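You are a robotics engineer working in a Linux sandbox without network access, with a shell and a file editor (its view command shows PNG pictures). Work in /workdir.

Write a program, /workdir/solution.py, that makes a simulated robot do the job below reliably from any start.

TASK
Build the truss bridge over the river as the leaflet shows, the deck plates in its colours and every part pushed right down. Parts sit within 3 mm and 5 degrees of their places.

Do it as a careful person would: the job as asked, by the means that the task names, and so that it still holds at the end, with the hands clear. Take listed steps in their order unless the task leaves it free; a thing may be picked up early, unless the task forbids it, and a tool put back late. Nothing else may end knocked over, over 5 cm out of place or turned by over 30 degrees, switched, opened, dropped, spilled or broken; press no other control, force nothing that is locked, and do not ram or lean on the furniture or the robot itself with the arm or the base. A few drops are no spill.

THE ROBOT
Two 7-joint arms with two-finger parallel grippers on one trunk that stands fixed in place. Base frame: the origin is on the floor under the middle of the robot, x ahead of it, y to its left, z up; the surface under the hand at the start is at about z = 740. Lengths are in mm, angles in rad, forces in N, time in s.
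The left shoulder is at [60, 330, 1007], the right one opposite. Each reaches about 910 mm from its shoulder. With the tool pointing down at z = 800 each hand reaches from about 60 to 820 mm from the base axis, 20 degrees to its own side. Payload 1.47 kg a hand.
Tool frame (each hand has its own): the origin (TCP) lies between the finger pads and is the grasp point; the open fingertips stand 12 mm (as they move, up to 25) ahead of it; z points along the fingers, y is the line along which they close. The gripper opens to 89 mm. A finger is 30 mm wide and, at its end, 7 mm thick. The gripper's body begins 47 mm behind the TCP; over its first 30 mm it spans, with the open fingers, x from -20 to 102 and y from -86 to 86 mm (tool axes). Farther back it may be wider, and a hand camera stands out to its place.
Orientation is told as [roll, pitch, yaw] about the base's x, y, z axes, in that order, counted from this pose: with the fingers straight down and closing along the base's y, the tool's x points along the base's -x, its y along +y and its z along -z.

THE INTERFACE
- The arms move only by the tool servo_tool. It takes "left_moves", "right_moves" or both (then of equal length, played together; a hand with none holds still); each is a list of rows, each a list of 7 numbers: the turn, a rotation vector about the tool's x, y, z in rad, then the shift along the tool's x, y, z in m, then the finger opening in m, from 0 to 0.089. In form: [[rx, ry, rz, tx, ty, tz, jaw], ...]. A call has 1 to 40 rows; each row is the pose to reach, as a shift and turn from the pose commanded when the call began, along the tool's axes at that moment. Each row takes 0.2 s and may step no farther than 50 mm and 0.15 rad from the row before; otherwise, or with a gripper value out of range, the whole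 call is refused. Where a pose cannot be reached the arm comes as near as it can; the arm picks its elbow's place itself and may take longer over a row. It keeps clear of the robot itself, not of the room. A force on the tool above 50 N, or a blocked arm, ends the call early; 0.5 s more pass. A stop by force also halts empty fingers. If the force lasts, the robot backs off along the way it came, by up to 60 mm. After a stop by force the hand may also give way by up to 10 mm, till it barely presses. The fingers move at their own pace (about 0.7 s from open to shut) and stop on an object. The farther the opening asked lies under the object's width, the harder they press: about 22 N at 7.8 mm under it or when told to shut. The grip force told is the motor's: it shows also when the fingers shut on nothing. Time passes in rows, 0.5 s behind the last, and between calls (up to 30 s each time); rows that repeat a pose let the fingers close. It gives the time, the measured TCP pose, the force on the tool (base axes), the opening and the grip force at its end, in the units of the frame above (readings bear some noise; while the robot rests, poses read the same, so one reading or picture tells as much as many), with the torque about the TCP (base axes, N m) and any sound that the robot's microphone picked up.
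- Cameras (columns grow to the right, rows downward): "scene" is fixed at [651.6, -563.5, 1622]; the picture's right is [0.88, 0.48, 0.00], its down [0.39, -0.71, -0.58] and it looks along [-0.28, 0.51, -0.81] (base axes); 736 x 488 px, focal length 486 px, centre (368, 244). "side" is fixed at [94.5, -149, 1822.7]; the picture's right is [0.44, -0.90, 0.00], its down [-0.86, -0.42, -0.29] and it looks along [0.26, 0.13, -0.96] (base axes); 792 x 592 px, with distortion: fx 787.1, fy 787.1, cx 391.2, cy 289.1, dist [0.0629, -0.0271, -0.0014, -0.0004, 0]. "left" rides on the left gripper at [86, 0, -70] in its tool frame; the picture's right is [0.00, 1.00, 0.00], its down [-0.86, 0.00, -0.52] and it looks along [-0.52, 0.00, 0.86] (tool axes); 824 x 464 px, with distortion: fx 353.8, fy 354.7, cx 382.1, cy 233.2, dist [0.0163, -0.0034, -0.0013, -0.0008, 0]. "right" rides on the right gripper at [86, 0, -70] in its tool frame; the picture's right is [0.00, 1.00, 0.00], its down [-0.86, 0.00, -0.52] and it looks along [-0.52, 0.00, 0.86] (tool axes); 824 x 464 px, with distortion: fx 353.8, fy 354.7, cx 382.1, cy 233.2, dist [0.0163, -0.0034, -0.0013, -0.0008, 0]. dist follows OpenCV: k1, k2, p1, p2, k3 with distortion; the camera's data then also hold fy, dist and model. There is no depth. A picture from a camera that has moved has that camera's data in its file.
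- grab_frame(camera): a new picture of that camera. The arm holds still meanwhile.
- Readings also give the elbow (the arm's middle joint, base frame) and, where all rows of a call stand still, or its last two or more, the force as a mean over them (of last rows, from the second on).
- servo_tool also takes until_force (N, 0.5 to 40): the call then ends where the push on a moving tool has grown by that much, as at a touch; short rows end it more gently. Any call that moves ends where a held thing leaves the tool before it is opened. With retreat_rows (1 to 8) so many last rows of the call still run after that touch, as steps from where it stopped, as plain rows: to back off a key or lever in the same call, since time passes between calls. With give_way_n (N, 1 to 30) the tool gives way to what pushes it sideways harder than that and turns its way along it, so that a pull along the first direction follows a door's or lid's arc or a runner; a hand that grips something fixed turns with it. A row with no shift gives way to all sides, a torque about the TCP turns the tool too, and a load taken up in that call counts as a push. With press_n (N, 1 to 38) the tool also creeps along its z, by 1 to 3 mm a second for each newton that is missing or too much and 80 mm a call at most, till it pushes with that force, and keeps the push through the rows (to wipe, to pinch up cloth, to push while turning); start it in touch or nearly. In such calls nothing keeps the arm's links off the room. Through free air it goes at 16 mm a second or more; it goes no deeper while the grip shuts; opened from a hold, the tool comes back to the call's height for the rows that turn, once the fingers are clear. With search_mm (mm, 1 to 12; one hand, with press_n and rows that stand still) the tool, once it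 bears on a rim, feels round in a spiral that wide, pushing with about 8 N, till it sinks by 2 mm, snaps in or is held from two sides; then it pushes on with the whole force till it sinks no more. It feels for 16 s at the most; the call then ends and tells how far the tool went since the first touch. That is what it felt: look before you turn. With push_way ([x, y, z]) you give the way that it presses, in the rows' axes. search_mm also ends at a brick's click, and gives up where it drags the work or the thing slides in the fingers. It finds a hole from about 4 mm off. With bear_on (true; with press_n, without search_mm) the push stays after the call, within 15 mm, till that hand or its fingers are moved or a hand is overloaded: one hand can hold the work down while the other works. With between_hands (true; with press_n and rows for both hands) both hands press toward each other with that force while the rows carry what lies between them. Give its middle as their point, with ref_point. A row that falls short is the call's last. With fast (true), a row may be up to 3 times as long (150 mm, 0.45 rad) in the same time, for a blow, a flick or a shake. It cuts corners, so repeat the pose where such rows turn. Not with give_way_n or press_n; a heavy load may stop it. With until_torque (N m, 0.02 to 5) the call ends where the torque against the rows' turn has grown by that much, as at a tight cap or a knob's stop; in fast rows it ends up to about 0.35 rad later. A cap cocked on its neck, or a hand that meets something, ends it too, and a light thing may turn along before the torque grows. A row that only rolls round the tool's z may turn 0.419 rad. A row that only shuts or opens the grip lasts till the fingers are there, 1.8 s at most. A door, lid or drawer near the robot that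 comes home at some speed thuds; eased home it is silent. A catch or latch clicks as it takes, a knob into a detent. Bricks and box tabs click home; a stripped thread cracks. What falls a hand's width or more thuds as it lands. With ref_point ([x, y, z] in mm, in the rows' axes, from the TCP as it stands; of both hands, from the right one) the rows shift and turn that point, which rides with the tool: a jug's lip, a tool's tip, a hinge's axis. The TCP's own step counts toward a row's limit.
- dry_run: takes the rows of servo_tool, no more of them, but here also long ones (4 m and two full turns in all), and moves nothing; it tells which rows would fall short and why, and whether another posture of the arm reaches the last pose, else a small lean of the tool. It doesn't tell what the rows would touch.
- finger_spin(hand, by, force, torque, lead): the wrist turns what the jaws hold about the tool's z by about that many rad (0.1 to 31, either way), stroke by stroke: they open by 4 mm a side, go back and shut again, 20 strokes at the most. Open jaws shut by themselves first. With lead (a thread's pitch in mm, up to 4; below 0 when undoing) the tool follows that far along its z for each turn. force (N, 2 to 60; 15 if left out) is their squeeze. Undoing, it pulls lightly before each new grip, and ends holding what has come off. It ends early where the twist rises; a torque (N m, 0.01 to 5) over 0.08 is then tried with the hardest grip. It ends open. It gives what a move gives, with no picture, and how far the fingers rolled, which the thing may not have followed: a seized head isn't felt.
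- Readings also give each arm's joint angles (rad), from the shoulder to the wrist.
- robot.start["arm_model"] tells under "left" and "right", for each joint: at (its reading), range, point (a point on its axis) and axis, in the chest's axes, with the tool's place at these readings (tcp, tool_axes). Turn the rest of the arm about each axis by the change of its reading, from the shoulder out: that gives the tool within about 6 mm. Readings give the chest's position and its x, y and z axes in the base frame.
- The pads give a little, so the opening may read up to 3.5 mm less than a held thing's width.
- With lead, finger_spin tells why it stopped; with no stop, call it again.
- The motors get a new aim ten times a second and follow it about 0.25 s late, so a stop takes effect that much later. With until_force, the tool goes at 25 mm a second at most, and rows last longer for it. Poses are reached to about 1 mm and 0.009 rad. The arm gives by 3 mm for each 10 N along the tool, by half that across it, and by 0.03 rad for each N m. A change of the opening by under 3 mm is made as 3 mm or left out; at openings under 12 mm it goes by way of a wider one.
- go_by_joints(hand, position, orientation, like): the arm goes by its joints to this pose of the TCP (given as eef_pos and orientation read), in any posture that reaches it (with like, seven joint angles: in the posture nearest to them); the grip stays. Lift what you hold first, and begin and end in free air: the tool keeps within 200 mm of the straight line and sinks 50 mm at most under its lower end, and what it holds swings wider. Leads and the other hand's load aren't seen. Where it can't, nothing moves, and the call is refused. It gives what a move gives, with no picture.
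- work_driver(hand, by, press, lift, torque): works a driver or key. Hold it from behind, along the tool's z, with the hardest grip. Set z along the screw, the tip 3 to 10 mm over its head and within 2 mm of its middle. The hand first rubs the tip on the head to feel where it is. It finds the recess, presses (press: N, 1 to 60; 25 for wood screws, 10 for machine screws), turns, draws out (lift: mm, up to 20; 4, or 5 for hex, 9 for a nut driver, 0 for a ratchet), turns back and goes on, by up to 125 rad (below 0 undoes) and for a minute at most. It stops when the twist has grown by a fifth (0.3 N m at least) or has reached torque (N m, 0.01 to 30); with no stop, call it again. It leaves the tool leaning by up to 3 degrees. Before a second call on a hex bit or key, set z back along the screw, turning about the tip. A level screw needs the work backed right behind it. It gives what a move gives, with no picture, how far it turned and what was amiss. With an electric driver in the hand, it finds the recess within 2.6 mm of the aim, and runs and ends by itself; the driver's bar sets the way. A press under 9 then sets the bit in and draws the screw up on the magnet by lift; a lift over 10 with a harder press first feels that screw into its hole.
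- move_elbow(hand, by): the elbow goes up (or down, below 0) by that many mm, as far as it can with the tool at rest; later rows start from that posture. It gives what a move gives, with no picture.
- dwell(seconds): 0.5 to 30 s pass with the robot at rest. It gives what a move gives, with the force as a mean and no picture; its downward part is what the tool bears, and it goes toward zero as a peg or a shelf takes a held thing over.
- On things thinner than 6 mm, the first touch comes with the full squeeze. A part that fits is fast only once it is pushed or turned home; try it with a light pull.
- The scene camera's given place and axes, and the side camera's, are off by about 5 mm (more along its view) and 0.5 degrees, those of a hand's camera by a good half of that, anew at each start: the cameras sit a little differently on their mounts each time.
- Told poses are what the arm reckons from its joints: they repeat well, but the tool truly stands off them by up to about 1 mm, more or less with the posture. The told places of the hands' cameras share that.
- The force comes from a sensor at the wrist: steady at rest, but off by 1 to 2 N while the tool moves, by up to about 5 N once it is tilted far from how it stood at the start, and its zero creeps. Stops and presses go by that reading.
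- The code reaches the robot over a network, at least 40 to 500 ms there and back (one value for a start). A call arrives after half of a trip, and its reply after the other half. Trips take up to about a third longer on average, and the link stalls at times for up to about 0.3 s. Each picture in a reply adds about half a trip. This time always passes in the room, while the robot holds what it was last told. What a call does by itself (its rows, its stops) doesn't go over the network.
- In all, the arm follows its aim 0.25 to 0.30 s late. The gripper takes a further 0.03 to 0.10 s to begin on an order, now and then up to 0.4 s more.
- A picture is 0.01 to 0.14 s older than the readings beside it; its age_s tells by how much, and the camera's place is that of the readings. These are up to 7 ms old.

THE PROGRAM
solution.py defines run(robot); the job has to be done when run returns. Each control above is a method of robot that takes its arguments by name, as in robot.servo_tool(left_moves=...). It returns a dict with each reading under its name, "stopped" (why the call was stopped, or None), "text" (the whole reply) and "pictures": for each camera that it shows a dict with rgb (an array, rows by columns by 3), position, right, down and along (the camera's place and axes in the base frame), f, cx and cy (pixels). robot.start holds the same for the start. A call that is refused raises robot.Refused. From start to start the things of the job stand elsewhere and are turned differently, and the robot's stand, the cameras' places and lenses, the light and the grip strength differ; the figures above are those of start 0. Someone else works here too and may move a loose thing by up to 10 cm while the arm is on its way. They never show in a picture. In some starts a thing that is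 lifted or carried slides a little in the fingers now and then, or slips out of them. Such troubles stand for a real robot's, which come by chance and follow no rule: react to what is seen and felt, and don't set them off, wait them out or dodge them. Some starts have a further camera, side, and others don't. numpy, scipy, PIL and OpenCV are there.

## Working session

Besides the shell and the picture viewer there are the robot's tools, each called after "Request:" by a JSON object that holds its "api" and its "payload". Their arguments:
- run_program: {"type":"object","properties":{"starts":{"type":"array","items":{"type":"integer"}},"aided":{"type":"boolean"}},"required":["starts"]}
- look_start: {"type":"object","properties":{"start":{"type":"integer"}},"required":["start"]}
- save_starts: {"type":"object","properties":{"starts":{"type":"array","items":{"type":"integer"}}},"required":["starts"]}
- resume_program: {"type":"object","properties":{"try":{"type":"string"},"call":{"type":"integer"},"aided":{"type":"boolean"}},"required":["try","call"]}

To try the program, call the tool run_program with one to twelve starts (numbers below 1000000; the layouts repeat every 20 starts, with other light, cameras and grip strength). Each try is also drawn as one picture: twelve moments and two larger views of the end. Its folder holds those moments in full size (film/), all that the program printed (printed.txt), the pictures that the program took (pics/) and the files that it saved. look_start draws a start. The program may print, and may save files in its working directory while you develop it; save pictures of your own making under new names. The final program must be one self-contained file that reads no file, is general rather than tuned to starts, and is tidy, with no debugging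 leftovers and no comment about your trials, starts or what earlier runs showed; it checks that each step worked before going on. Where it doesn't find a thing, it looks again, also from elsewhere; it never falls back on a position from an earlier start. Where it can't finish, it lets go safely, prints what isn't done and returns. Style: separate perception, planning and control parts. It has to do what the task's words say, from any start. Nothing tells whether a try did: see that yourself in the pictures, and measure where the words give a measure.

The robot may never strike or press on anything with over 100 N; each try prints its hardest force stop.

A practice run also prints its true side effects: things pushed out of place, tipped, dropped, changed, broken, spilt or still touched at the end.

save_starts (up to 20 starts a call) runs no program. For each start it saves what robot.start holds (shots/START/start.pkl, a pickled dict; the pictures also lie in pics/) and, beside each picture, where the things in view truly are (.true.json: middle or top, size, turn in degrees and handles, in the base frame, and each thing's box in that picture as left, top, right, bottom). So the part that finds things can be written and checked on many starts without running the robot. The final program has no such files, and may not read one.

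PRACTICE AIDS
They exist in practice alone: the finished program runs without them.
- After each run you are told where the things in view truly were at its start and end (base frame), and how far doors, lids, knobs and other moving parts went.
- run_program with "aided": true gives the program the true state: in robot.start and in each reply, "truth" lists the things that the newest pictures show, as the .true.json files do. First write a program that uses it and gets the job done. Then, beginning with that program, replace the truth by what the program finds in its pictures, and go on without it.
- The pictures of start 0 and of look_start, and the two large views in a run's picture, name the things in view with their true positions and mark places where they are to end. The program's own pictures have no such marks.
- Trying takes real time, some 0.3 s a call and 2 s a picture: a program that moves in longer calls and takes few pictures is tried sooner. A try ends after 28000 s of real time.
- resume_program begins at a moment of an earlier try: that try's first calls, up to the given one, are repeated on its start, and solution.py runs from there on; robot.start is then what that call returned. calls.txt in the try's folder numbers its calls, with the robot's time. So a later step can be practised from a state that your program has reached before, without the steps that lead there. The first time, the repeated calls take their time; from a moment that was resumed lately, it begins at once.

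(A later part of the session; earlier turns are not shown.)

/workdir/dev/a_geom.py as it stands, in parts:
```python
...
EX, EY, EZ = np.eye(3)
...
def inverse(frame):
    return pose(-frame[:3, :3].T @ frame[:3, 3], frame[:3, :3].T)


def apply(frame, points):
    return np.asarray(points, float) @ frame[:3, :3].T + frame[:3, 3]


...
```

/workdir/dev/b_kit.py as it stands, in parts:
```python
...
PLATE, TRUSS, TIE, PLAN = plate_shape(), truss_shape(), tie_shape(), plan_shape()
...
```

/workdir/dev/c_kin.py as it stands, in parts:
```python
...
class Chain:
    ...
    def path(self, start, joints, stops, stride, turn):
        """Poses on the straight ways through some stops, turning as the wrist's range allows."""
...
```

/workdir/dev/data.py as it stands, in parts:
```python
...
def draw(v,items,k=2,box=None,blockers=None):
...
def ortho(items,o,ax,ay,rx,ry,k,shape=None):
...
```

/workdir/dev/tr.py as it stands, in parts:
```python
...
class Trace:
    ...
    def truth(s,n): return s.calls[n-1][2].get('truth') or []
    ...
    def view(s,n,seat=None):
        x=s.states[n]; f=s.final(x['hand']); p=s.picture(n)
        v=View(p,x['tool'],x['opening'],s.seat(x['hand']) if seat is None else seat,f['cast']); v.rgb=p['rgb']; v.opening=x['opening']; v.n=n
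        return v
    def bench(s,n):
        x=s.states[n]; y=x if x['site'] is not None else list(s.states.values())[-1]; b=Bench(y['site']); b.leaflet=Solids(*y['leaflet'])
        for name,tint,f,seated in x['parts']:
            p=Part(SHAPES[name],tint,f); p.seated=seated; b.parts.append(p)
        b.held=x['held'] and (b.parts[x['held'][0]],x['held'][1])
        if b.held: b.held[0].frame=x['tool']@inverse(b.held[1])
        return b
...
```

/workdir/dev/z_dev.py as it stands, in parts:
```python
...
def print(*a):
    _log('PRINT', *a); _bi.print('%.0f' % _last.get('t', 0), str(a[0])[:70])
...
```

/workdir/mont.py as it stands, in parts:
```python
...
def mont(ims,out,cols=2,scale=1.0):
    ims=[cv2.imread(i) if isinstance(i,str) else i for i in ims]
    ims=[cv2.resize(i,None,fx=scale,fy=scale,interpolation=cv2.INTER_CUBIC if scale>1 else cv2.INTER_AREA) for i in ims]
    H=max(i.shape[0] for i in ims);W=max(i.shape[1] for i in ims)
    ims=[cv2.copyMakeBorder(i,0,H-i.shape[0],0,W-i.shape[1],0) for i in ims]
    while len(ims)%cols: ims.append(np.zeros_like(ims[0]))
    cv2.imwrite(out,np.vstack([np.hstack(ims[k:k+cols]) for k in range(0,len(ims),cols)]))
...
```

```bash
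cd /workdir && grep -n -i "truss" runs/010_start100/out.txt | cut -c1-230 | head -50; echo; tail -60 runs/010_start100/out.txt | cut -c1-220
```

```text
4:  57.2 #35   confirm True 0.67 wood truss at [474.1  58.  795.9] tilt 0.0 | err [ 1.1 -2.  -2.1] truetilt 0
5:  57.2 #35   confirm True 0.70 wood truss at [524.5  57.9 795.9] tilt 0.0 | err [ 1.5 -2.1 -2.1] truetilt 0
12:  57.2 #35   known wood truss at [474.1  58.  795.9] tilt 0.0 | err [ 1.1 -2.  -2.1] truetilt 0
13:  57.2 #35   known wood truss at [524.5  57.9 795.9] tilt 0.0 | err [ 1.5 -2.1 -2.1] truetilt 0
178: 402.3 #227 Move left wood truss at [474.1  58.  795.9] tilt 0.0 | err [ 1.1 -2.  -2.1] truetilt 0 pick [474.1  58.  842.4] [0.0, -0.0, -1.0] jaw 24 the truss at (0, -31) on the base
179: 412.8 #231   confirm True 0.59 wood truss at [474.2  60.1 797.1] tilt 0.8 | err [ 1.2  0.1 -0.9] truetilt 0
180: 418.3 #235   follow True 0.56 wood truss at [474.5  60.8 796.9] tilt 1.1 | err [ 1.5  0.8 -1.1] truetilt 0
182: 423.1 #238   follow True 0.57 wood truss at [339.3  58.6 857.2] tilt 1.7 | err [ 0.3 -1.4  4.2] truetilt 0
189: 445.1 #243   follow True 0.48 wood truss at [344.6  69.8 840.6] tilt 8.8 | err [2.6 7.8 1.6] truetilt 3
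191: 447.1 #245   follow True 0.56 wood truss at [340.8  64.4 849.7] tilt 0.6 | err [ 0.8  0.4 -1.3] truetilt 2
199: 454.7 #250   follow True 0.56 wood truss at [342.6  61.3 838.1] tilt 0.1 | err [ 1.6 -0.7 -0.9] truetilt 1
201: 459.0 #253   follow True 0.56 wood truss at [341.7  61.6 839.6] tilt 0.7 | err [ 0.7 -0.4  0.6] truetilt 0
203: 459.0 #253    seated wood truss at [341.2  60.8 838.1] tilt 0.0 | err [ 0.2 -1.2 -0.9] truetilt 0
204: 459.0 #253 Move left wood truss at [524.5  57.9 795.9] tilt 0.0 | err [ 1.5 -2.1 -2.1] truetilt 0 pick [524.5  57.9 842.4] [0.0, -0.0, -1.0] jaw 24 the truss at (0, 31) on the base
206: 462.6 #256   confirm True 0.57 wood truss at [523.5  60.3 797.7] tilt 0.3 | err [ 0.5  0.3 -0.3] truetilt 0
207: 468.1 #260   follow True 0.59 wood truss at [523.7  60.4 797.8] tilt 0.5 | err [ 0.7  0.4 -0.2] truetilt 0
209: 472.9 #263   follow True 0.59 wood truss at [402.1  60.1 867.4] tilt 0.3 | err [ 0.1  0.1 -0.6] truetilt 1
214: 479.1 #267   follow True 0.60 wood truss at [404.1  60.9 838.1] tilt 1.0 | err [ 1.1  0.9 -0.9] truetilt 1
216: 483.6 #270   follow True 0.55 wood truss at [403.4  61.6 840.3] tilt 0.6 | err [0.4 1.6 1.3] truetilt 0
218: 483.6 #270 PRINT The truss does not sit right.
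219: 483.6 #270 Move left wood truss at [403.4  61.6 840.3] tilt 0.6 | err [0.4 1.6 1.3] truetilt 0 pick [403.1  61.1 886.8] [0.01, 0.01, -1.0] jaw 24 the truss at (0, 31) on the base
220: 484.9 #272   confirm False 0.00 wood truss at [403.4  61.6 840.3] tilt 0.6 | err [0.4 1.6 1.3] truetilt 0
221: 484.9 #272 PRINT The truss is no longer where it was.
224: 500.6 #280   candidates truss wood False 2s [('0.13', [523.0, 61.0, 799.0]), ('0.11', [473.0, 61.0, 799.0])]
230: 500.6 #280   candidates truss wood True 8s [('0.13', [523.0, 61.0, 799.0]), ('0.11', [473.0, 61.0, 799.0]), ('0.00', [319.0, 9.0, 767.0]), ('0.00', [319.0, 40.0, 767.0]), ('0.00', [306.0, 61.0, 753.0])]
236: 524.9 #287   candidates truss wood False 3s [('0.12', [522.0, 61.0, 799.0]), ('0.11', [473.0, 61.0, 799.0]), ('0.00', [303.0, -3.0, 753.0])]
242: 524.9 #287   candidates truss wood True 8s [('0.12', [522.0, 61.0, 799.0]), ('0.11', [473.0, 61.0, 799.0]), ('0.00', [304.0, 58.0, 753.0]), ('0.00', [315.0, 8.0, 767.0]), ('0.00', [315.0, 41.0, 767.0]), ('0.00', [303.0, 2.0, 
249: 552.5 #295   candidates truss wood False 1s [('0.12', [523.0, 56.0, 799.0]), ('0.11', [475.0, 56.0, 799.0])]
255: 552.5 #295   candidates truss wood True 3s [('0.12', [523.0, 56.0, 799.0]), ('0.11', [475.0, 56.0, 799.0])]
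261: 576.0 #304   candidates truss wood False 2s [('0.10', [472.0, 65.0, 799.0]), ('0.00', [526.0, 62.0, 799.0])]
266: 576.0 #304   candidates truss wood True 3s [('0.10', [472.0, 65.0, 799.0]), ('0.00', [526.0, 62.0, 799.0])]
273: 600.8 #314   candidates truss wood False 1s [('0.10', [523.0, 56.0, 799.0]), ('0.10', [472.0, 60.0, 801.0])]
278: 600.8 #314   candidates truss wood True 2s [('0.10', [523.0, 56.0, 799.0]), ('0.10', [472.0, 60.0, 801.0])]
284: 623.2 #323   candidates truss wood False 1s [('0.40', [474.0, 64.0, 799.0]), ('0.35', [523.0, 63.0, 799.0])]
289: 623.2 #323   candidates truss wood True 1s [('0.40', [474.0, 64.0, 799.0]), ('0.35', [523.0, 63.0, 799.0])]
293: 623.2 #323 PRINT No part can be brought to the truss at (0, 31) on the base.
297: 646.8 #332   candidates truss wood False 2s [('0.14', [523.0, 61.0, 799.0]), ('0.11', [473.0, 61.0, 799.0])]
303: 646.8 #332   candidates truss wood True 7s [('0.14', [523.0, 61.0, 799.0]), ('0.11', [473.0, 61.0, 799.0]), ('0.00', [320.0, 40.0, 767.0]), ('0.00', [320.0, 58.0, 767.0])]
309: 669.9 #339   candidates truss wood False 4s [('0.12', [522.0, 61.0, 799.0]), ('0.11', [473.0, 61.0, 799.0]), ('0.00', [300.0, -2.0, 753.0]), ('0.00', [300.0, 40.0, 753.0])]
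315: 669.9 #339   candidates truss wood True 9s [('0.12', [522.0, 61.0, 799.0]), ('0.11', [473.0, 61.0, 799.0]), ('0.00', [302.0, 58.0, 753.0]), ('0.00', [315.0, 62.0, 767.0]), ('0.00', [316.0, 11.0, 767.0]), ('0.00', [301.0, 0.0,
322: 699.0 #347   candidates truss wood False 2s [('0.13', [523.0, 56.0, 799.0]), ('0.11', [475.0, 55.0, 799.0])]
328: 699.0 #347   candidates truss wood True 3s [('0.13', [523.0, 56.0, 799.0]), ('0.11', [475.0, 55.0, 799.0])]
335: 724.1 #357   candidates truss wood False 2s [('0.12', [522.0, 65.0, 799.0]), ('0.10', [472.0, 65.0, 799.0])]
340: 724.1 #357   candidates truss wood True 3s [('0.12', [522.0, 65.0, 799.0]), ('0.10', [472.0, 65.0, 799.0])]
347: 748.6 #367   candidates truss wood False 2s [('0.20', [472.0, 56.0, 799.0]), ('0.11', [523.0, 56.0, 799.0])]
352: 748.6 #367   candidates truss wood True 2s [('0.20', [472.0, 56.0, 799.0]), ('0.11', [523.0, 56.0, 799.0])]
358: 771.0 #376   candidates truss wood False 1s [('0.37', [523.0, 64.0, 799.0]), ('0.33', [473.0, 64.0, 799.0])]
362: 771.0 #376   candidates truss wood True 1s [('0.37', [523.0, 64.0, 799.0]), ('0.33', [473.0, 64.0, 799.0])]
366: 771.0 #376 PRINT No part can be brought to the truss at (0, 31) on the base.
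370: 811.5 #385   candidates truss wood False 2s [('0.13', [523.0, 61.0, 799.0]), ('0.11', [473.0, 61.0, 799.0])]

1628.3 #657   known wood tie at [320.1 325.6 757.9] tilt 0.0 | err [ 0.1 -1.4 -1.1] truetilt 0
1628.3 #657   known wood tie at [341.2 264.  757.9] tilt 0.0 | err [ 0.2 -1.  -1.1] truetilt 0
1628.3 #657   known wood tie at [ 559.9 -243.4  755.6] tilt 102.8 | err [ 0.9 -2.4  7.6] truetilt 0
1628.3 #657   confirm True 0.70 wood tie at [320.1 325.6 757.9] tilt 0.0 | err [ 0.1 -1.4 -1.1] truetilt 0
1628.3 #657   confirm True 0.75 wood tie at [341.2 264.  757.9] tilt 0.0 | err [ 0.2 -1.  -1.1] truetilt 0
1628.3 #657   candidates truss wood True 9s [('0.12', [522.0, 61.0, 799.0]), ('0.11', [473.0, 61.0, 799.0]), ('0.00', [302.0, 59.0, 753.0]), ('0.00', [301.0, -1.0, 753.0]), ('0.00', [318.0, 61.0, 753.0]), ('0.00', [314.0
1628.3 #657   known wood tie at [320.1 325.6 757.9] tilt 0.0 | err [ 0.1 -1.4 -1.1] truetilt 0
1628.3 #657   known wood tie at [341.2 264.  757.9] tilt 0.0 | err [ 0.2 -1.  -1.1] truetilt 0
1628.3 #657   known wood tie at [ 559.9 -243.4  755.6] tilt 102.8 | err [ 0.9 -2.4  7.6] truetilt 0
1645.3 #660    elbow [0.64, -1.35, -1.01, 2.83, -0.82, 1.1, -0.35] [-0.16, -0.81, -0.23, 2.88, 0.3, 0.83, -1.21]
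1654.9 #665   confirm True 0.65 wood tie at [320.7 325.7 757.9] tilt 0.0 | err [ 0.7 -1.3 -1.1] truetilt 0
1654.9 #665   confirm True 0.69 wood tie at [342.  263.7 757.9] tilt 0.0 | err [ 1.  -1.3 -1.1] truetilt 0
1654.9 #665   candidates truss wood False 2s [('0.11', [474.0, 56.0, 799.0]), ('0.00', [522.0, 56.0, 799.0])]
1654.9 #665   known wood tie at [320.7 325.7 757.9] tilt 0.0 | err [ 0.7 -1.3 -1.1] truetilt 0
1654.9 #665   known wood tie at [342.  263.7 757.9] tilt 0.0 | err [ 1.  -1.3 -1.1] truetilt 0
1654.9 #665   known wood tie at [ 559.9 -243.4  755.6] tilt 102.8 | err [ 0.9 -2.4  7.6] truetilt 0
1654.9 #665   confirm True 0.66 wood tie at [320.7 325.7 757.9] tilt 0.0 | err [ 0.7 -1.3 -1.1] truetilt 0
1654.9 #665   confirm True 0.69 wood tie at [342.  263.7 757.9] tilt 0.0 | err [ 1.  -1.3 -1.1] truetilt 0
1654.9 #665   candidates truss wood True 3s [('0.11', [474.0, 56.0, 799.0]), ('0.00', [522.0, 56.0, 799.0])]
1654.9 #665   known wood tie at [320.7 325.7 757.9] tilt 0.0 | err [ 0.7 -1.3 -1.1] truetilt 0
1654.9 #665   known wood tie at [342.  263.7 757.9] tilt 0.0 | err [ 1.  -1.3 -1.1] truetilt 0
1654.9 #665   known wood tie at [ 559.9 -243.4  755.6] tilt 102.8 | err [ 0.9 -2.4  7.6] truetilt 0
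1662.2 #666    elbow [-0.33, -0.91, 0.55, 2.89, 0.08, 0.81, 0.92] [-0.06, -0.82, 0.25, 2.89, -0.26, 0.83, 1.18]
1668.2 #668    elbow [0.84, -0.99, -0.73, 2.48, -0.6, 1.52, -1.14] [0.13, -0.7, -0.26, 2.52, -0.18, 1.3, -1.59]
1679.7 #675   confirm True 0.60 wood tie at [ 558.8 -241.7  746.9] tilt 0.0 | err [-0.2 -0.7 -1.1] truetilt 0
1679.7 #675   candidates truss wood False 2s [('0.13', [525.0, 63.0, 799.0]), ('0.11', [473.0, 65.0, 799.0])]
1679.7 #675   known wood tie at [320.7 325.7 757.9] tilt 0.0 | err [ 0.7 -1.3 -1.1] truetilt 0
1679.7 #675   known wood tie at [342.  263.7 757.9] tilt 0.0 | err [ 1.  -1.3 -1.1] truetilt 0
1679.7 #675   known wood tie at [ 558.8 -241.7  746.9] tilt 0.0 | err [-0.2 -0.7 -1.1] truetilt 0
1679.7 #675   confirm True 0.65 wood tie at [ 558.8 -241.6  746.9] tilt 0.0 | err [-0.2 -0.6 -1.1] truetilt 0
1679.7 #675   candidates truss wood True 3s [('0.13', [525.0, 63.0, 799.0]), ('0.11', [473.0, 65.0, 799.0])]
1679.7 #675   known wood tie at [320.7 325.7 757.9] tilt 0.0 | err [ 0.7 -1.3 -1.1] truetilt 0
1679.7 #675   known wood tie at [342.  263.7 757.9] tilt 0.0 | err [ 1.  -1.3 -1.1] truetilt 0
1679.7 #675   known wood tie at [ 558.8 -241.6  746.9] tilt 0.0 | err [-0.2 -0.6 -1.1] truetilt 0
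1686.4 #676    elbow [0.03, -0.84, 0.55, 2.86, 0.03, 0.78, 0.95] [0.34, -0.75, 0.22, 2.85, -0.33, 0.82, 1.22]
1691.8 #678    elbow [0.52, -0.83, -0.7, 2.45, -0.5, 1.4, -1.48] [-0.05, -0.62, -0.28, 2.48, -0.17, 1.27, -1.81]
1704.1 #685   confirm True 0.79 wood tie at [343.1 264.  757.9] tilt 0.0 | err [ 2.1 -1.  -1.1] truetilt 0
1704.1 #685   candidates truss wood False 2s [('0.10', [523.0, 56.0, 799.0]), ('0.07', [471.0, 60.0, 801.0])]
1704.1 #685   known wood tie at [320.7 325.7 757.9] tilt 0.0 | err [ 0.7 -1.3 -1.1] truetilt 0
1704.1 #685   known wood tie at [343.1 264.  757.9] tilt 0.0 | err [ 2.1 -1.  -1.1] truetilt 0
1704.1 #685   known wood tie at [ 558.8 -241.6  746.9] tilt 0.0 | err [-0.2 -0.6 -1.1] truetilt 0
1704.1 #685   confirm True 0.79 wood tie at [343.1 264.  757.9] tilt 0.0 | err [ 2.1 -1.  -1.1] truetilt 0
1704.1 #685   candidates truss wood True 2s [('0.10', [523.0, 56.0, 799.0]), ('0.07', [471.0, 60.0, 801.0])]
1704.1 #685   known wood tie at [320.7 325.7 757.9] tilt 0.0 | err [ 0.7 -1.3 -1.1] truetilt 0
1704.1 #685   known wood tie at [343.1 264.  757.9] tilt 0.0 | err [ 2.1 -1.  -1.1] truetilt 0
1704.1 #685   known wood tie at [ 558.8 -241.6  746.9] tilt 0.0 | err [-0.2 -0.6 -1.1] truetilt 0
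1714.3 #687    elbow [0.76, -0.94, -0.69, 2.49, -0.55, 1.48, -1.2] [0.09, -0.69, -0.23, 2.52, -0.16, 1.3, -1.62]
1726.6 #694   confirm True 0.55 wood tie at [ 559.4 -241.2  753.3] tilt 102.9 | err [ 0.4 -0.2  5.3] truetilt 0
1726.6 #694   candidates truss wood False 1s [('0.36', [523.0, 64.0, 799.0]), ('0.34', [473.0, 65.0, 799.0])]
1726.6 #694   known wood tie at [320.7 325.7 757.9] tilt 0.0 | err [ 0.7 -1.3 -1.1] truetilt 0
1726.6 #694   known wood tie at [343.1 264.  757.9] tilt 0.0 | err [ 2.1 -1.  -1.1] truetilt 0
1726.6 #694   known wood tie at [ 559.4 -241.2  753.3] tilt 102.9 | err [ 0.4 -0.2  5.3] truetilt 0
1726.6 #694   confirm True 0.56 wood tie at [ 559.6 -241.6  755.3] tilt 103.1 | err [ 0.6 -0.6  7.3] truetilt 0
1726.6 #694   candidates truss wood True 1s [('0.36', [523.0, 64.0, 799.0]), ('0.34', [473.0, 65.0, 799.0])]
1726.6 #694   known wood tie at [320.7 325.7 757.9] tilt 0.0 | err [ 0.7 -1.3 -1.1] truetilt 0
1726.6 #694   known wood tie at [343.1 264.  757.9] tilt 0.0 | err [ 2.1 -1.  -1.1] truetilt 0
1726.6 #694   known wood tie at [ 559.6 -241.6  755.3] tilt 103.1 | err [ 0.6 -0.6  7.3] truetilt 0
1726.6 #694 PRINT No part can be brought to the truss at (0, 31) on the base.
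1735.6 #695 PRINT Not done: the truss at (0, 31) on the base, the tie at (-75, 0) on the base, the tie at (75, 0) on the base, the tie at (0, 0) on the base
1735.6 #695 cpu 501
```

```bash
cd /workdir; cat dev/data.py; cat mont.py
```

```text
import pickle,glob,os,numpy as np,cv2
np.set_printoptions(precision=2,suppress=True,linewidth=170)
def load(run):
    return pickle.load(open(f'/workdir/runs/{run}/log.pkl','rb'))
def runs(prefix): return [os.path.basename(d) for d in sorted(glob.glob(f'/workdir/runs/{prefix}_start*'))]
def code(*names):
    return ''.join(open(f'/workdir/dev/{n}.py').read() for n in names)
def tool_of(l):
    r,p,y=l[3][l[1]+'_orientation']; return G['pose'](l[3][l[1]+'_eef_pos'],G['tool_axes'](y,p,r))
def view_of(l,corr=np.eye(4)):
    v=G['View'](l[2],corr); v.rgb=l[2]['rgb']
    if l[1] in('left','right'):
        v.tool=tool_of(l); v.opening=l[3][l[1]+'_opening']; v.blockers=G['fingers'](v.opening).grown(1.0).moved(v.tool)
    return v
NAME={'river base':'BASE','bridge pier':'PIER','pegged girder':'GIRDER','deck plate':'PLATE','side truss':'TRUSS','notched tie':'TIE'}
def true_pose(t):
    n=t['name']; yaw=np.radians(t['yaw'])+(np.pi/2 if n in('bridge pier','notched tie') else 0)
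    c=np.array(t['centre'],float)+[0,0,{'pegged girder':-4,'side truss':-34}.get(n,0)]
    return G['pose'](c,G['rot']([0,0,yaw]))
def draw(v,items,k=2,box=None,blockers=None):
    im=cv2.resize(np.ascontiguousarray(v.rgb[:,:,::-1]),None,fx=k,fy=k,interpolation=cv2.INTER_CUBIC)
    for sh,fr,*c in items:
        p,_,_=sh.edges(fr,v.eye); ok=v.shows(p)
        if blockers is not None: ok&=~blockers.hide(p,v.eye)
        for u in v.project(p[ok]):
            u=((u+0.5)*k-0.5); cv2.circle(im,(int(round(u[0]*16)),int(round(u[1]*16))),12,c[0] if c else (255,0,255),-1,cv2.LINE_AA,4)
    if box is not None: x,y,w,h=[int(b*k) for b in box]; im=im[max(0,y):y+h,max(0,x):x+w]
    return im
def draw_solids(im,v,S,k=2,col=(0,255,0)):
    for c in S.corners():
        h=cv2.convexHull(((v.project(c)+0.5)*k-0.5).astype(np.float32)).astype(np.int32); cv2.polylines(im,[h],True,col,1,cv2.LINE_AA)
    return im
G={}
def use(g,*names):
    exec(code(*names),g); G.update(g)
def ortho(items,o,ax,ay,rx,ry,k,shape=None):
    # items: (view, frame); plane o+x*ax+y*ay in the frame
    xs=np.arange(rx[0],rx[1],1/k); ys=np.arange(ry[1],ry[0],-1/k)
    X,Y=np.meshgrid(xs,ys); P=np.array(o)+X[...,None]*ax+Y[...,None]*ay
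    acc=[]
    for v,fr in items:
        W=G['apply'](fr,P.reshape(-1,3)); ok=v.shows(W).reshape(X.shape)
        im=G['sample'](v.rgb.astype(np.float32),v.project(W).reshape(*X.shape,2)); im[~ok]=np.nan; acc.append(im)
    import warnings; warnings.simplefilter('ignore')
    im=np.nan_to_num(np.nanmedian(acc,0))[:,:,::-1].astype(np.uint8).copy()
    st=10 if k<8 else 5
    for x in range(int(np.ceil(rx[0]/st))*st,int(rx[1]),st):
        u=int(round((x-rx[0])*k)); im[::4,u]=255,255,0
        if x%(2*st)==0: cv2.putText(im,str(x),(u+2,12),0,0.4,(255,255,255),1)
    for y in range(int(np.ceil(ry[0]/st))*st,int(ry[1]),st):
        u=min(im.shape[0]-1,int(round((ry[1]-y)*k))); im[u,::4]=255,255,0
        if y%(2*st)==0: cv2.putText(im,str(y),(2,u-2),0,0.4,(255,255,255),1)
    return im
import sys,cv2,numpy as np
def mont(ims,out,cols=2,scale=1.0):
    ims=[cv2.imread(i) if isinstance(i,str) else i for i in ims]
    ims=[cv2.resize(i,None,fx=scale,fy=scale,interpolation=cv2.INTER_CUBIC if scale>1 else cv2.INTER_AREA) for i in ims]
    H=max(i.shape[0] for i in ims);W=max(i.shape[1] for i in ims)
    ims=[cv2.copyMakeBorder(i,0,H-i.shape[0],0,W-i.shape[1],0) for i in ims]
    while len(ims)%cols: ims.append(np.zeros_like(ims[0]))
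    cv2.imwrite(out,np.vstack([np.hstack(ims[k:k+cols]) for k in range(0,len(ims),cols)]))
if __name__=='__main__':
    mont(sys.argv[4:],sys.argv[1],int(sys.argv[2]),float(sys.argv[3]))
```

```bash
cd /workdir && export OMP_NUM_THREADS=1 OPENBLAS_NUM_THREADS=1 && python dev/tr.py 010_start100 1 2 1 231 235 243 267 270 272 && sed -n 178,222p runs/010_start100/out.txt | cut -c1-200
```

```text
 402.3 #227 Move left wood truss at [474.1  58.  795.9] tilt 0.0 | err [ 1.1 -2.  -2.1] truetilt 0 pick [474.1  58.  842.4] [0.0, -0.0, -1.0] jaw 24 the truss at (0, -31) on the base
 412.8 #231   confirm True 0.59 wood truss at [474.2  60.1 797.1] tilt 0.8 | err [ 1.2  0.1 -0.9] truetilt 0
 418.3 #235   follow True 0.56 wood truss at [474.5  60.8 796.9] tilt 1.1 | err [ 1.5  0.8 -1.1] truetilt 0
 420.3 #236   picked 6.1 21.0 to [340.2  60.6 841.5]
 423.1 #238   follow True 0.57 wood truss at [339.3  58.6 857.2] tilt 1.7 | err [ 0.3 -1.4  4.2] truetilt 0
 423.1 #238    seated wood pier at [371.5 165.2 783.9] tilt 0.0 | err [ 0.5 -0.8 -1.1] truetilt 0
 423.1 #238    seated wood pier at [371.7 -44.9 784. ] tilt 0.0 | err [ 0.7 -0.9 -1. ] truetilt 0
 426.7 #240   lowered 4.5 F [-0.6, 1.0, 0.8] off [1.  0.5 4.5] [ 0.3 -0.4  0. ]
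 443.9 #241    TXT the left tool went since the first touch: [1.7, 1.3, -1.8]
 443.9 #241   pressed {'search_mm': 3} [ 2.3  1.6 -2. ] F [-3.5, -5.4, 8.4]
 445.1 #242   pressed {} [ 0.5  0.1 -0.1] F [-2.8, -6.5, 8.2]
 445.1 #243   follow True 0.48 wood truss at [344.6  69.8 840.6] tilt 8.8 | err [2.6 7.8 1.6] truetilt 3
 445.1 #243   seats False [[3.4, 13.5, 19.1], [5.1, 15.9, -12.9]]
 447.1 #245   follow True 0.56 wood truss at [340.8  64.4 849.7] tilt 0.6 | err [ 0.8  0.4 -1.3] truetilt 2
 447.1 #245    seated wood pier at [371.3 165.5 783.8] tilt 0.0 | err [ 0.3 -0.5 -1.2] truetilt 0
 447.1 #245    seated wood pier at [372.1 -44.8 783.9] tilt 0.0 | err [ 1.1 -0.8 -1.1] truetilt 0
 450.7 #247   lowered 8.0 F [-0.5, 0.5, -0.3] off [0.4 1.  8. ] [ 0.2 -0.1  0.1]
 453.5 #248    STOP stopped in row 3 (left hand): it sank and bears again, or is held from two sides; the commanded pose is now the measured one
 453.5 #248    TXT the left tool went since the first touch: [-0.7, 0.5, -8.3]
 453.5 #248   pressed {'search_mm': 3} [ 0.1  0.  -8.3] F [-1.0, 0.4, 0.5]
 454.7 #249   pressed {} [ 1.3 -0.1 -0.3] F [-2.5, 3.6, 11.0]
 454.7 #250   follow True 0.56 wood truss at [342.6  61.3 838.1] tilt 0.1 | err [ 1.6 -0.7 -0.9] truetilt 1
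 454.7 #250   seats True [[2.0, 1.0, 0.1], [1.9, 1.0, 0.3]]
 459.0 #253   follow True 0.56 wood truss at [341.7  61.6 839.6] tilt 0.7 | err [ 0.7 -0.4  0.6] truetilt 0
 459.0 #253   seats True [[1.4, 1.3, 2.0], [1.4, 1.3, 1.6]]
 459.0 #253    seated wood truss at [341.2  60.8 838.1] tilt 0.0 | err [ 0.2 -1.2 -0.9] truetilt 0
 459.0 #253 Move left wood truss at [524.5  57.9 795.9] tilt 0.0 | err [ 1.5 -2.1 -2.1] truetilt 0 pick [524.5  57.9 842.4] [0.0, -0.0, -1.0] jaw 24 the truss at (0, 31) on the base
 460.4 #254    elbow [-0.18, -0.42, 0.85, 2.3, 0.32, 1.15, 2.07] [0.11, -0.33, 0.61, 2.3, 0.18, 1.12, 2.19]
 462.6 #256   confirm True 0.57 wood truss at [523.5  60.3 797.7] tilt 0.3 | err [ 0.5  0.3 -0.3] truetilt 0
 468.1 #260   follow True 0.59 wood truss at [523.7  60.4 797.8] tilt 0.5 | err [ 0.7  0.4 -0.2] truetilt 0
 470.1 #261   picked 5.8 20.9 to [402.7  60.4 841.3]
 472.9 #263   follow True 0.59 wood truss at [402.1  60.1 867.4] tilt 0.3 | err [ 0.1  0.1 -0.6] truetilt 1
 472.9 #263    seated wood pier at [371.3 165.9 783.8] tilt 0.0 | err [ 0.3 -0.1 -1.2] truetilt 0
 472.9 #263    seated wood pier at [372.3 -44.8 783.8] tilt 0.0 | err [ 1.3 -0.8 -1.2] truetilt 0
 477.9 #265   lowered 0.5 F [-0.4, 0.4, 0.5] off [ 0.1 -0.1  0.5] [ 0.  -0.2  0.1]
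 479.1 #266   pressed {} [ 1.  -0.4 -0.1] F [-2.6, 3.4, 11.6]
 479.1 #267   follow True 0.60 wood truss at [404.1  60.9 838.1] tilt 1.0 | err [ 1.1  0.9 -0.9] truetilt 1
 479.1 #267   seats True [[1.4, 0.9, 2.0], [1.5, 0.9, -1.6]]
 483.6 #270   follow True 0.55 wood truss at [403.4  61.6 840.3] tilt 0.6 | err [0.4 1.6 1.3] truetilt 0
 483.6 #270   seats False [[0.9, 1.3, 3.4], [0.7, 1.3, 1.5]]
 483.6 #270 PRINT The truss does not sit right.
 483.6 #270 Move left wood truss at [403.4  61.6 840.3] tilt 0.6 | err [0.4 1.6 1.3] truetilt 0 pick [403.1  61.1 886.8] [0.01, 0.01, -1.0] jaw 24 the truss at (0, 31) on the base
 484.9 #272   confirm False 0.00 wood truss at [403.4  61.6 840.3] tilt 0.6 | err [0.4 1.6 1.3] truetilt 0
 484.9 #272 PRINT The truss is no longer where it was.
 500.6 #280   confirm True 0.76 wood tie at [318.6 329.6 753.5] tilt 2.1 | err [-1.4  2.6 -5.5] truetilt 0
```

View /workdir/v/a.png

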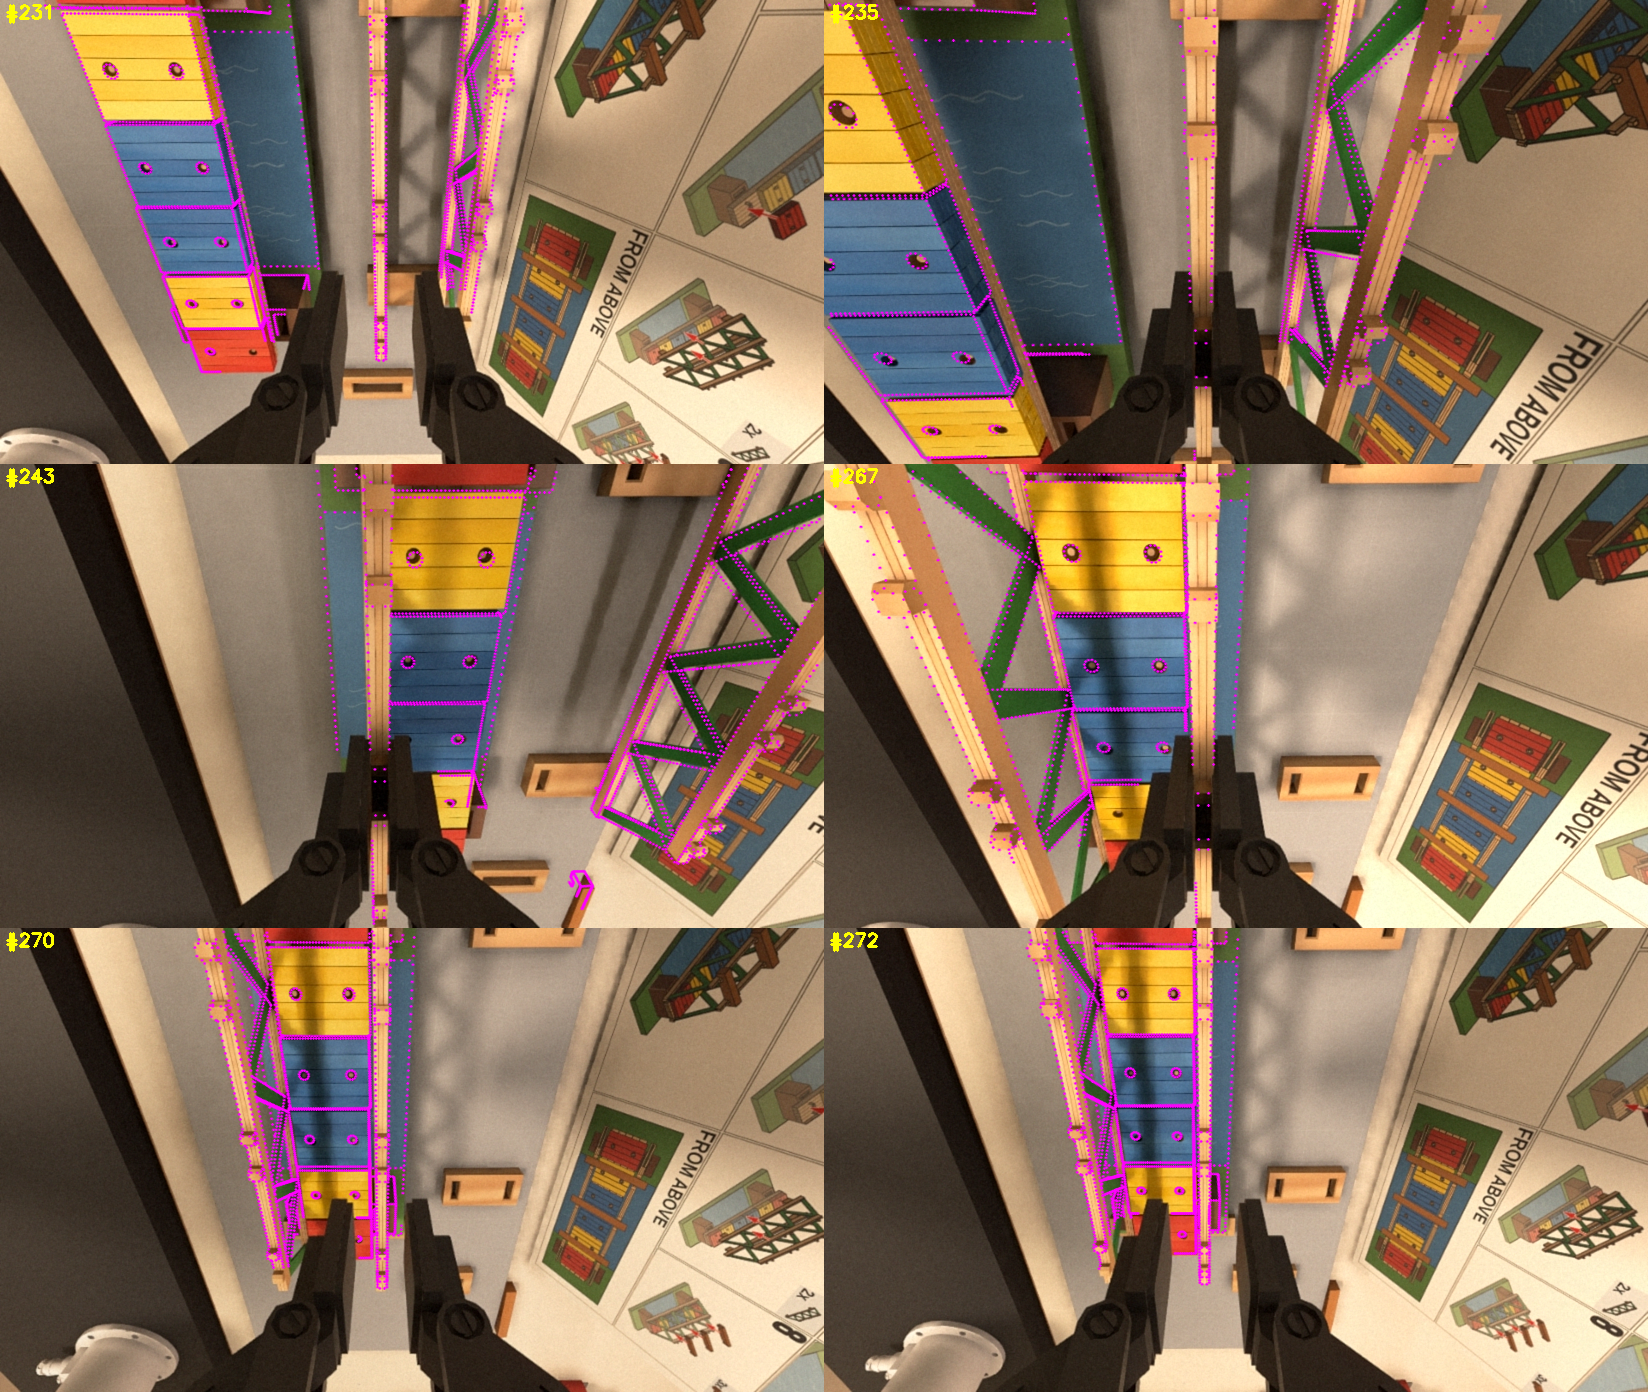

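```bash
cd /workdir && export OMP_NUM_THREADS=1 OPENBLAS_NUM_THREADS=1 && cat > v/m1.py <<'E'
import sys; sys.path.insert(0,'/workdir/dev')
from tr import *
from data import ortho
T=Trace('010_start100')
print([t for t in T.truth(280) if 'truss' in t['name']])
ims=[]
for n,box in ((235,(300,0,500,464)),(267,(0,0,460,464))):
    v=T.view(n); ims.append(draw(v,[],2,box))
mont(ims,'/workdir/v/a.png',2)
E
python v/m1.py
```

```text
[{'name': 'side truss', 'centre': [341.0, 62.0, 839.0], 'size': [270.0, 6.0, 92.0], 'yaw': -90.0, 'tilt': 0, 'foot_top_z': [793.0, 885.0]}, {'name': 'side truss', 'centre': [403.0, 60.0, 839.0], 'size': [270.0, 6.0, 92.0], 'yaw': -90.0, 'tilt': 0, 'foot_top_z': [793.0, 885.0]}]
```

View /workdir/v/a.png

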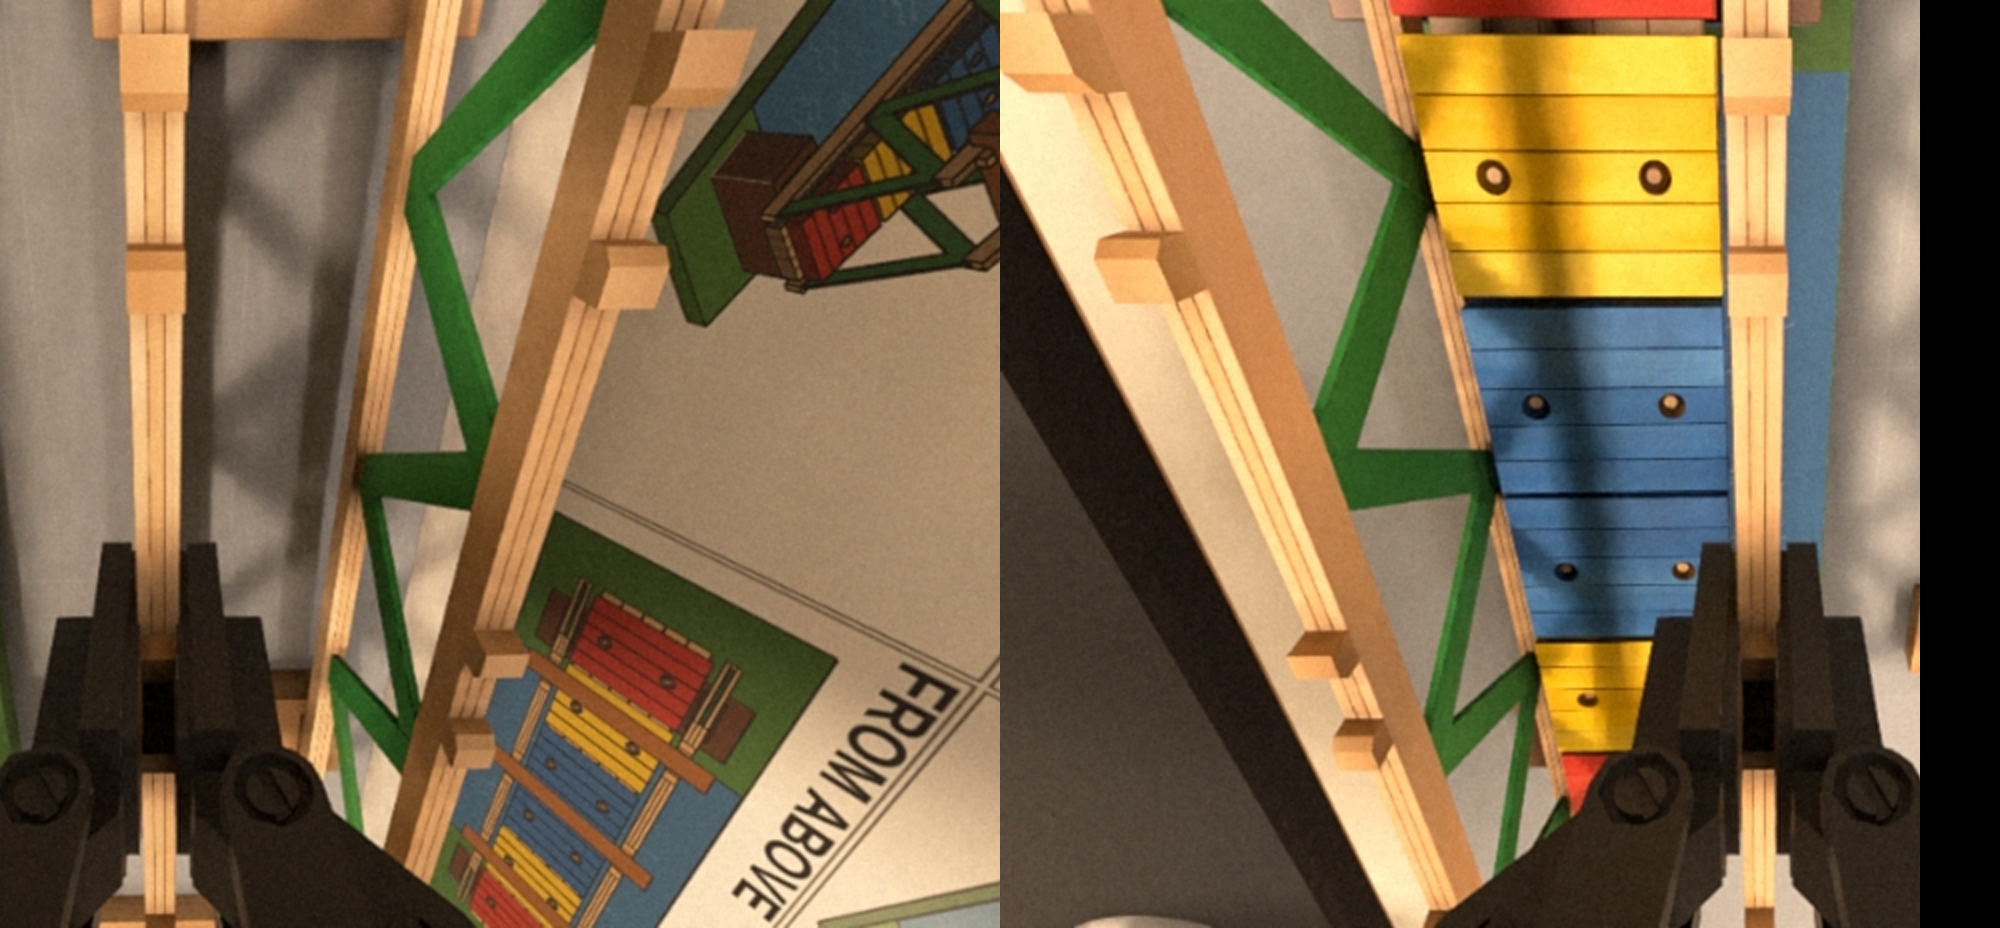

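```bash
cd /workdir && export OMP_NUM_THREADS=1 OPENBLAS_NUM_THREADS=1 && cat > v/m1.py <<'E'
import sys; sys.path.insert(0,'/workdir/dev')
from tr import *
from data import ortho
T=Trace('010_start100')
b=T.bench(270); tr=[p for p in b.parts if p.shape is TRUSS]
print([p.frame[:3,3] for p in tr])
N=[n for n in T.states if 272<n<330]
V=[T.view(n) for n in N]
f=tr[0].frame
for v in V: print(v.n, apply(inverse(f),v.eye))
ims=[]
for v in V:
    e=apply(inverse(f),v.eye)
    if e[1]<-80 and abs(e[0])<250:
        ims.append(ortho([(v,f)],[0,-3,0],EX,EZ,(-145,145),(-55,50),3.2))
print(len(ims))
mont(ims[:4],'/workdir/v/a.png',2)
E
python v/m1.py
```

```text
[array([341.17,  60.81, 841.62]), array([404.11,  60.83, 841.57])]
275 [ 27.87  63.44 196.96]
277 [  2.37  34.47 196.77]
280 [ -2.43  89.71 196.71]
282 [ 28.07  71.22 195.  ]
284 [  3.3   41.01 195.66]
287 [ -0.86  95.8  195.5 ]
289 [-281.16   49.35  195.21]
292 [-278.41   11.04  195.07]
295 [-318.9    48.41  195.21]
299 [277.66  40.96 193.03]
301 [285.78   5.58 193.66]
304 [314.01  51.41 193.51]
309 [-361.93  272.24  195.51]
311 [-356.    233.41  195.51]
314 [-400.33  265.82  195.6 ]
318 [363.36 268.06 194.26]
320 [360.37 228.7  193.95]
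323 [398.8  264.95 194.48]
327 [ 27.57  63.51 197.4 ]
329 [  1.7   34.31 197.76]
0Traceback (most recent call last):
  File "/workdir/v/m1.py", line 17, in <module>
    mont(ims[:4],'/workdir/v/a.png',2)
    ~~~~^^^^^^^^^^^^^^^^^^^^^^^^^^^^^^
  File "/workdir/mont.py", line 5, in mont
    H=max(i.shape[0] for i in ims);W=max(i.shape[1] for i in ims)
ValueError: max() iterable argument is empty
```

View /workdir/v/a.png

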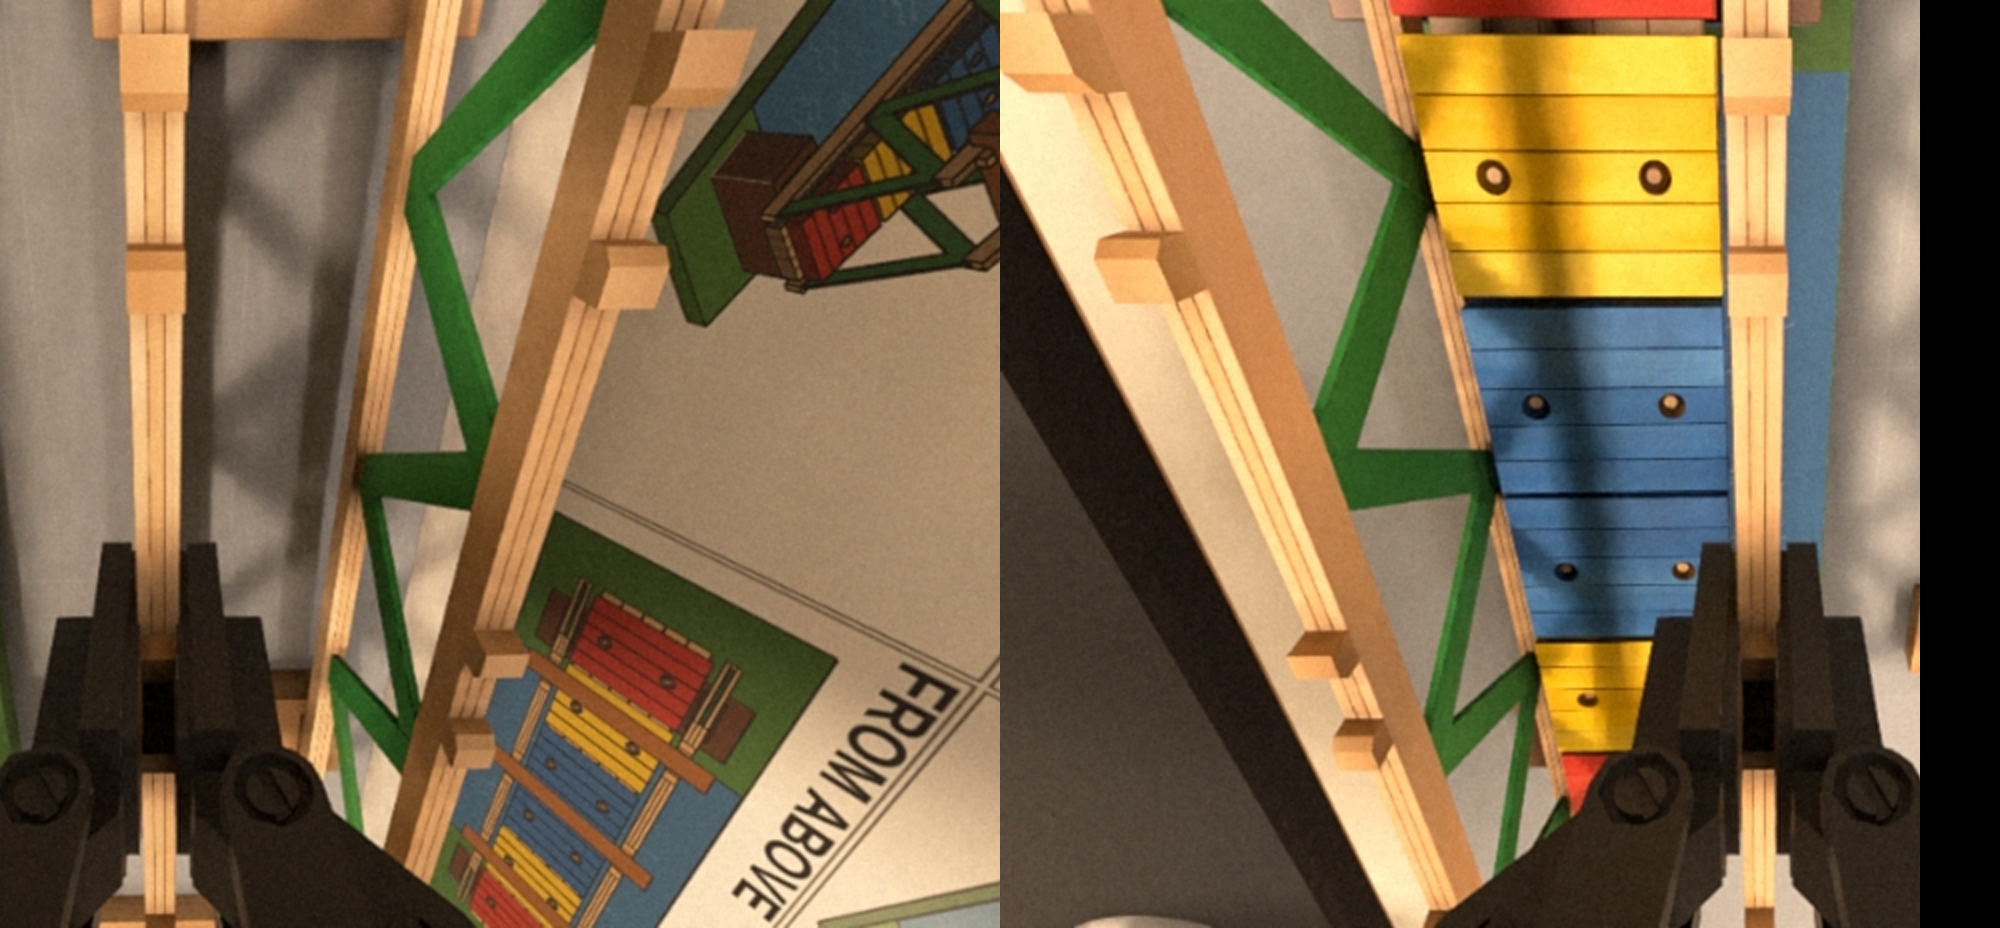

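```bash
cd /workdir && export OMP_NUM_THREADS=1 OPENBLAS_NUM_THREADS=1 && cat > v/m1.py <<'E'
import sys; sys.path.insert(0,'/workdir/dev')
from tr import *
from data import ortho
T=Trace('010_start100')
b=T.bench(270); tr=[p for p in b.parts if p.shape is TRUSS]
f=tr[0].frame
ims=[]
for n in (267,263):
    v=T.view(n); e=apply(inverse(f),v.eye); print(e)
    s=np.sign(e[0])
    ims.append(ortho([(v,f)],[0,3*np.sign(e[1]),0],EX*s,EZ,(-30,140),(-50,50),5.5))
v=T.view(267); g=tr[1].frame; e=apply(inverse(g),v.eye); print(e); s=np.sign(e[0])
for z in (37.5,42.5):
    ims.append(ortho([(v,g)],[0,0,z],EX*s,EY,(45,102),(-10,10),16))
mont(ims,'/workdir/v/a.png',2)
E
python v/m1.py
```

```text
[-86.81  62.41 114.62]
[-86.12  60.88 144.34]
[-89.     0.02 113.16]
```

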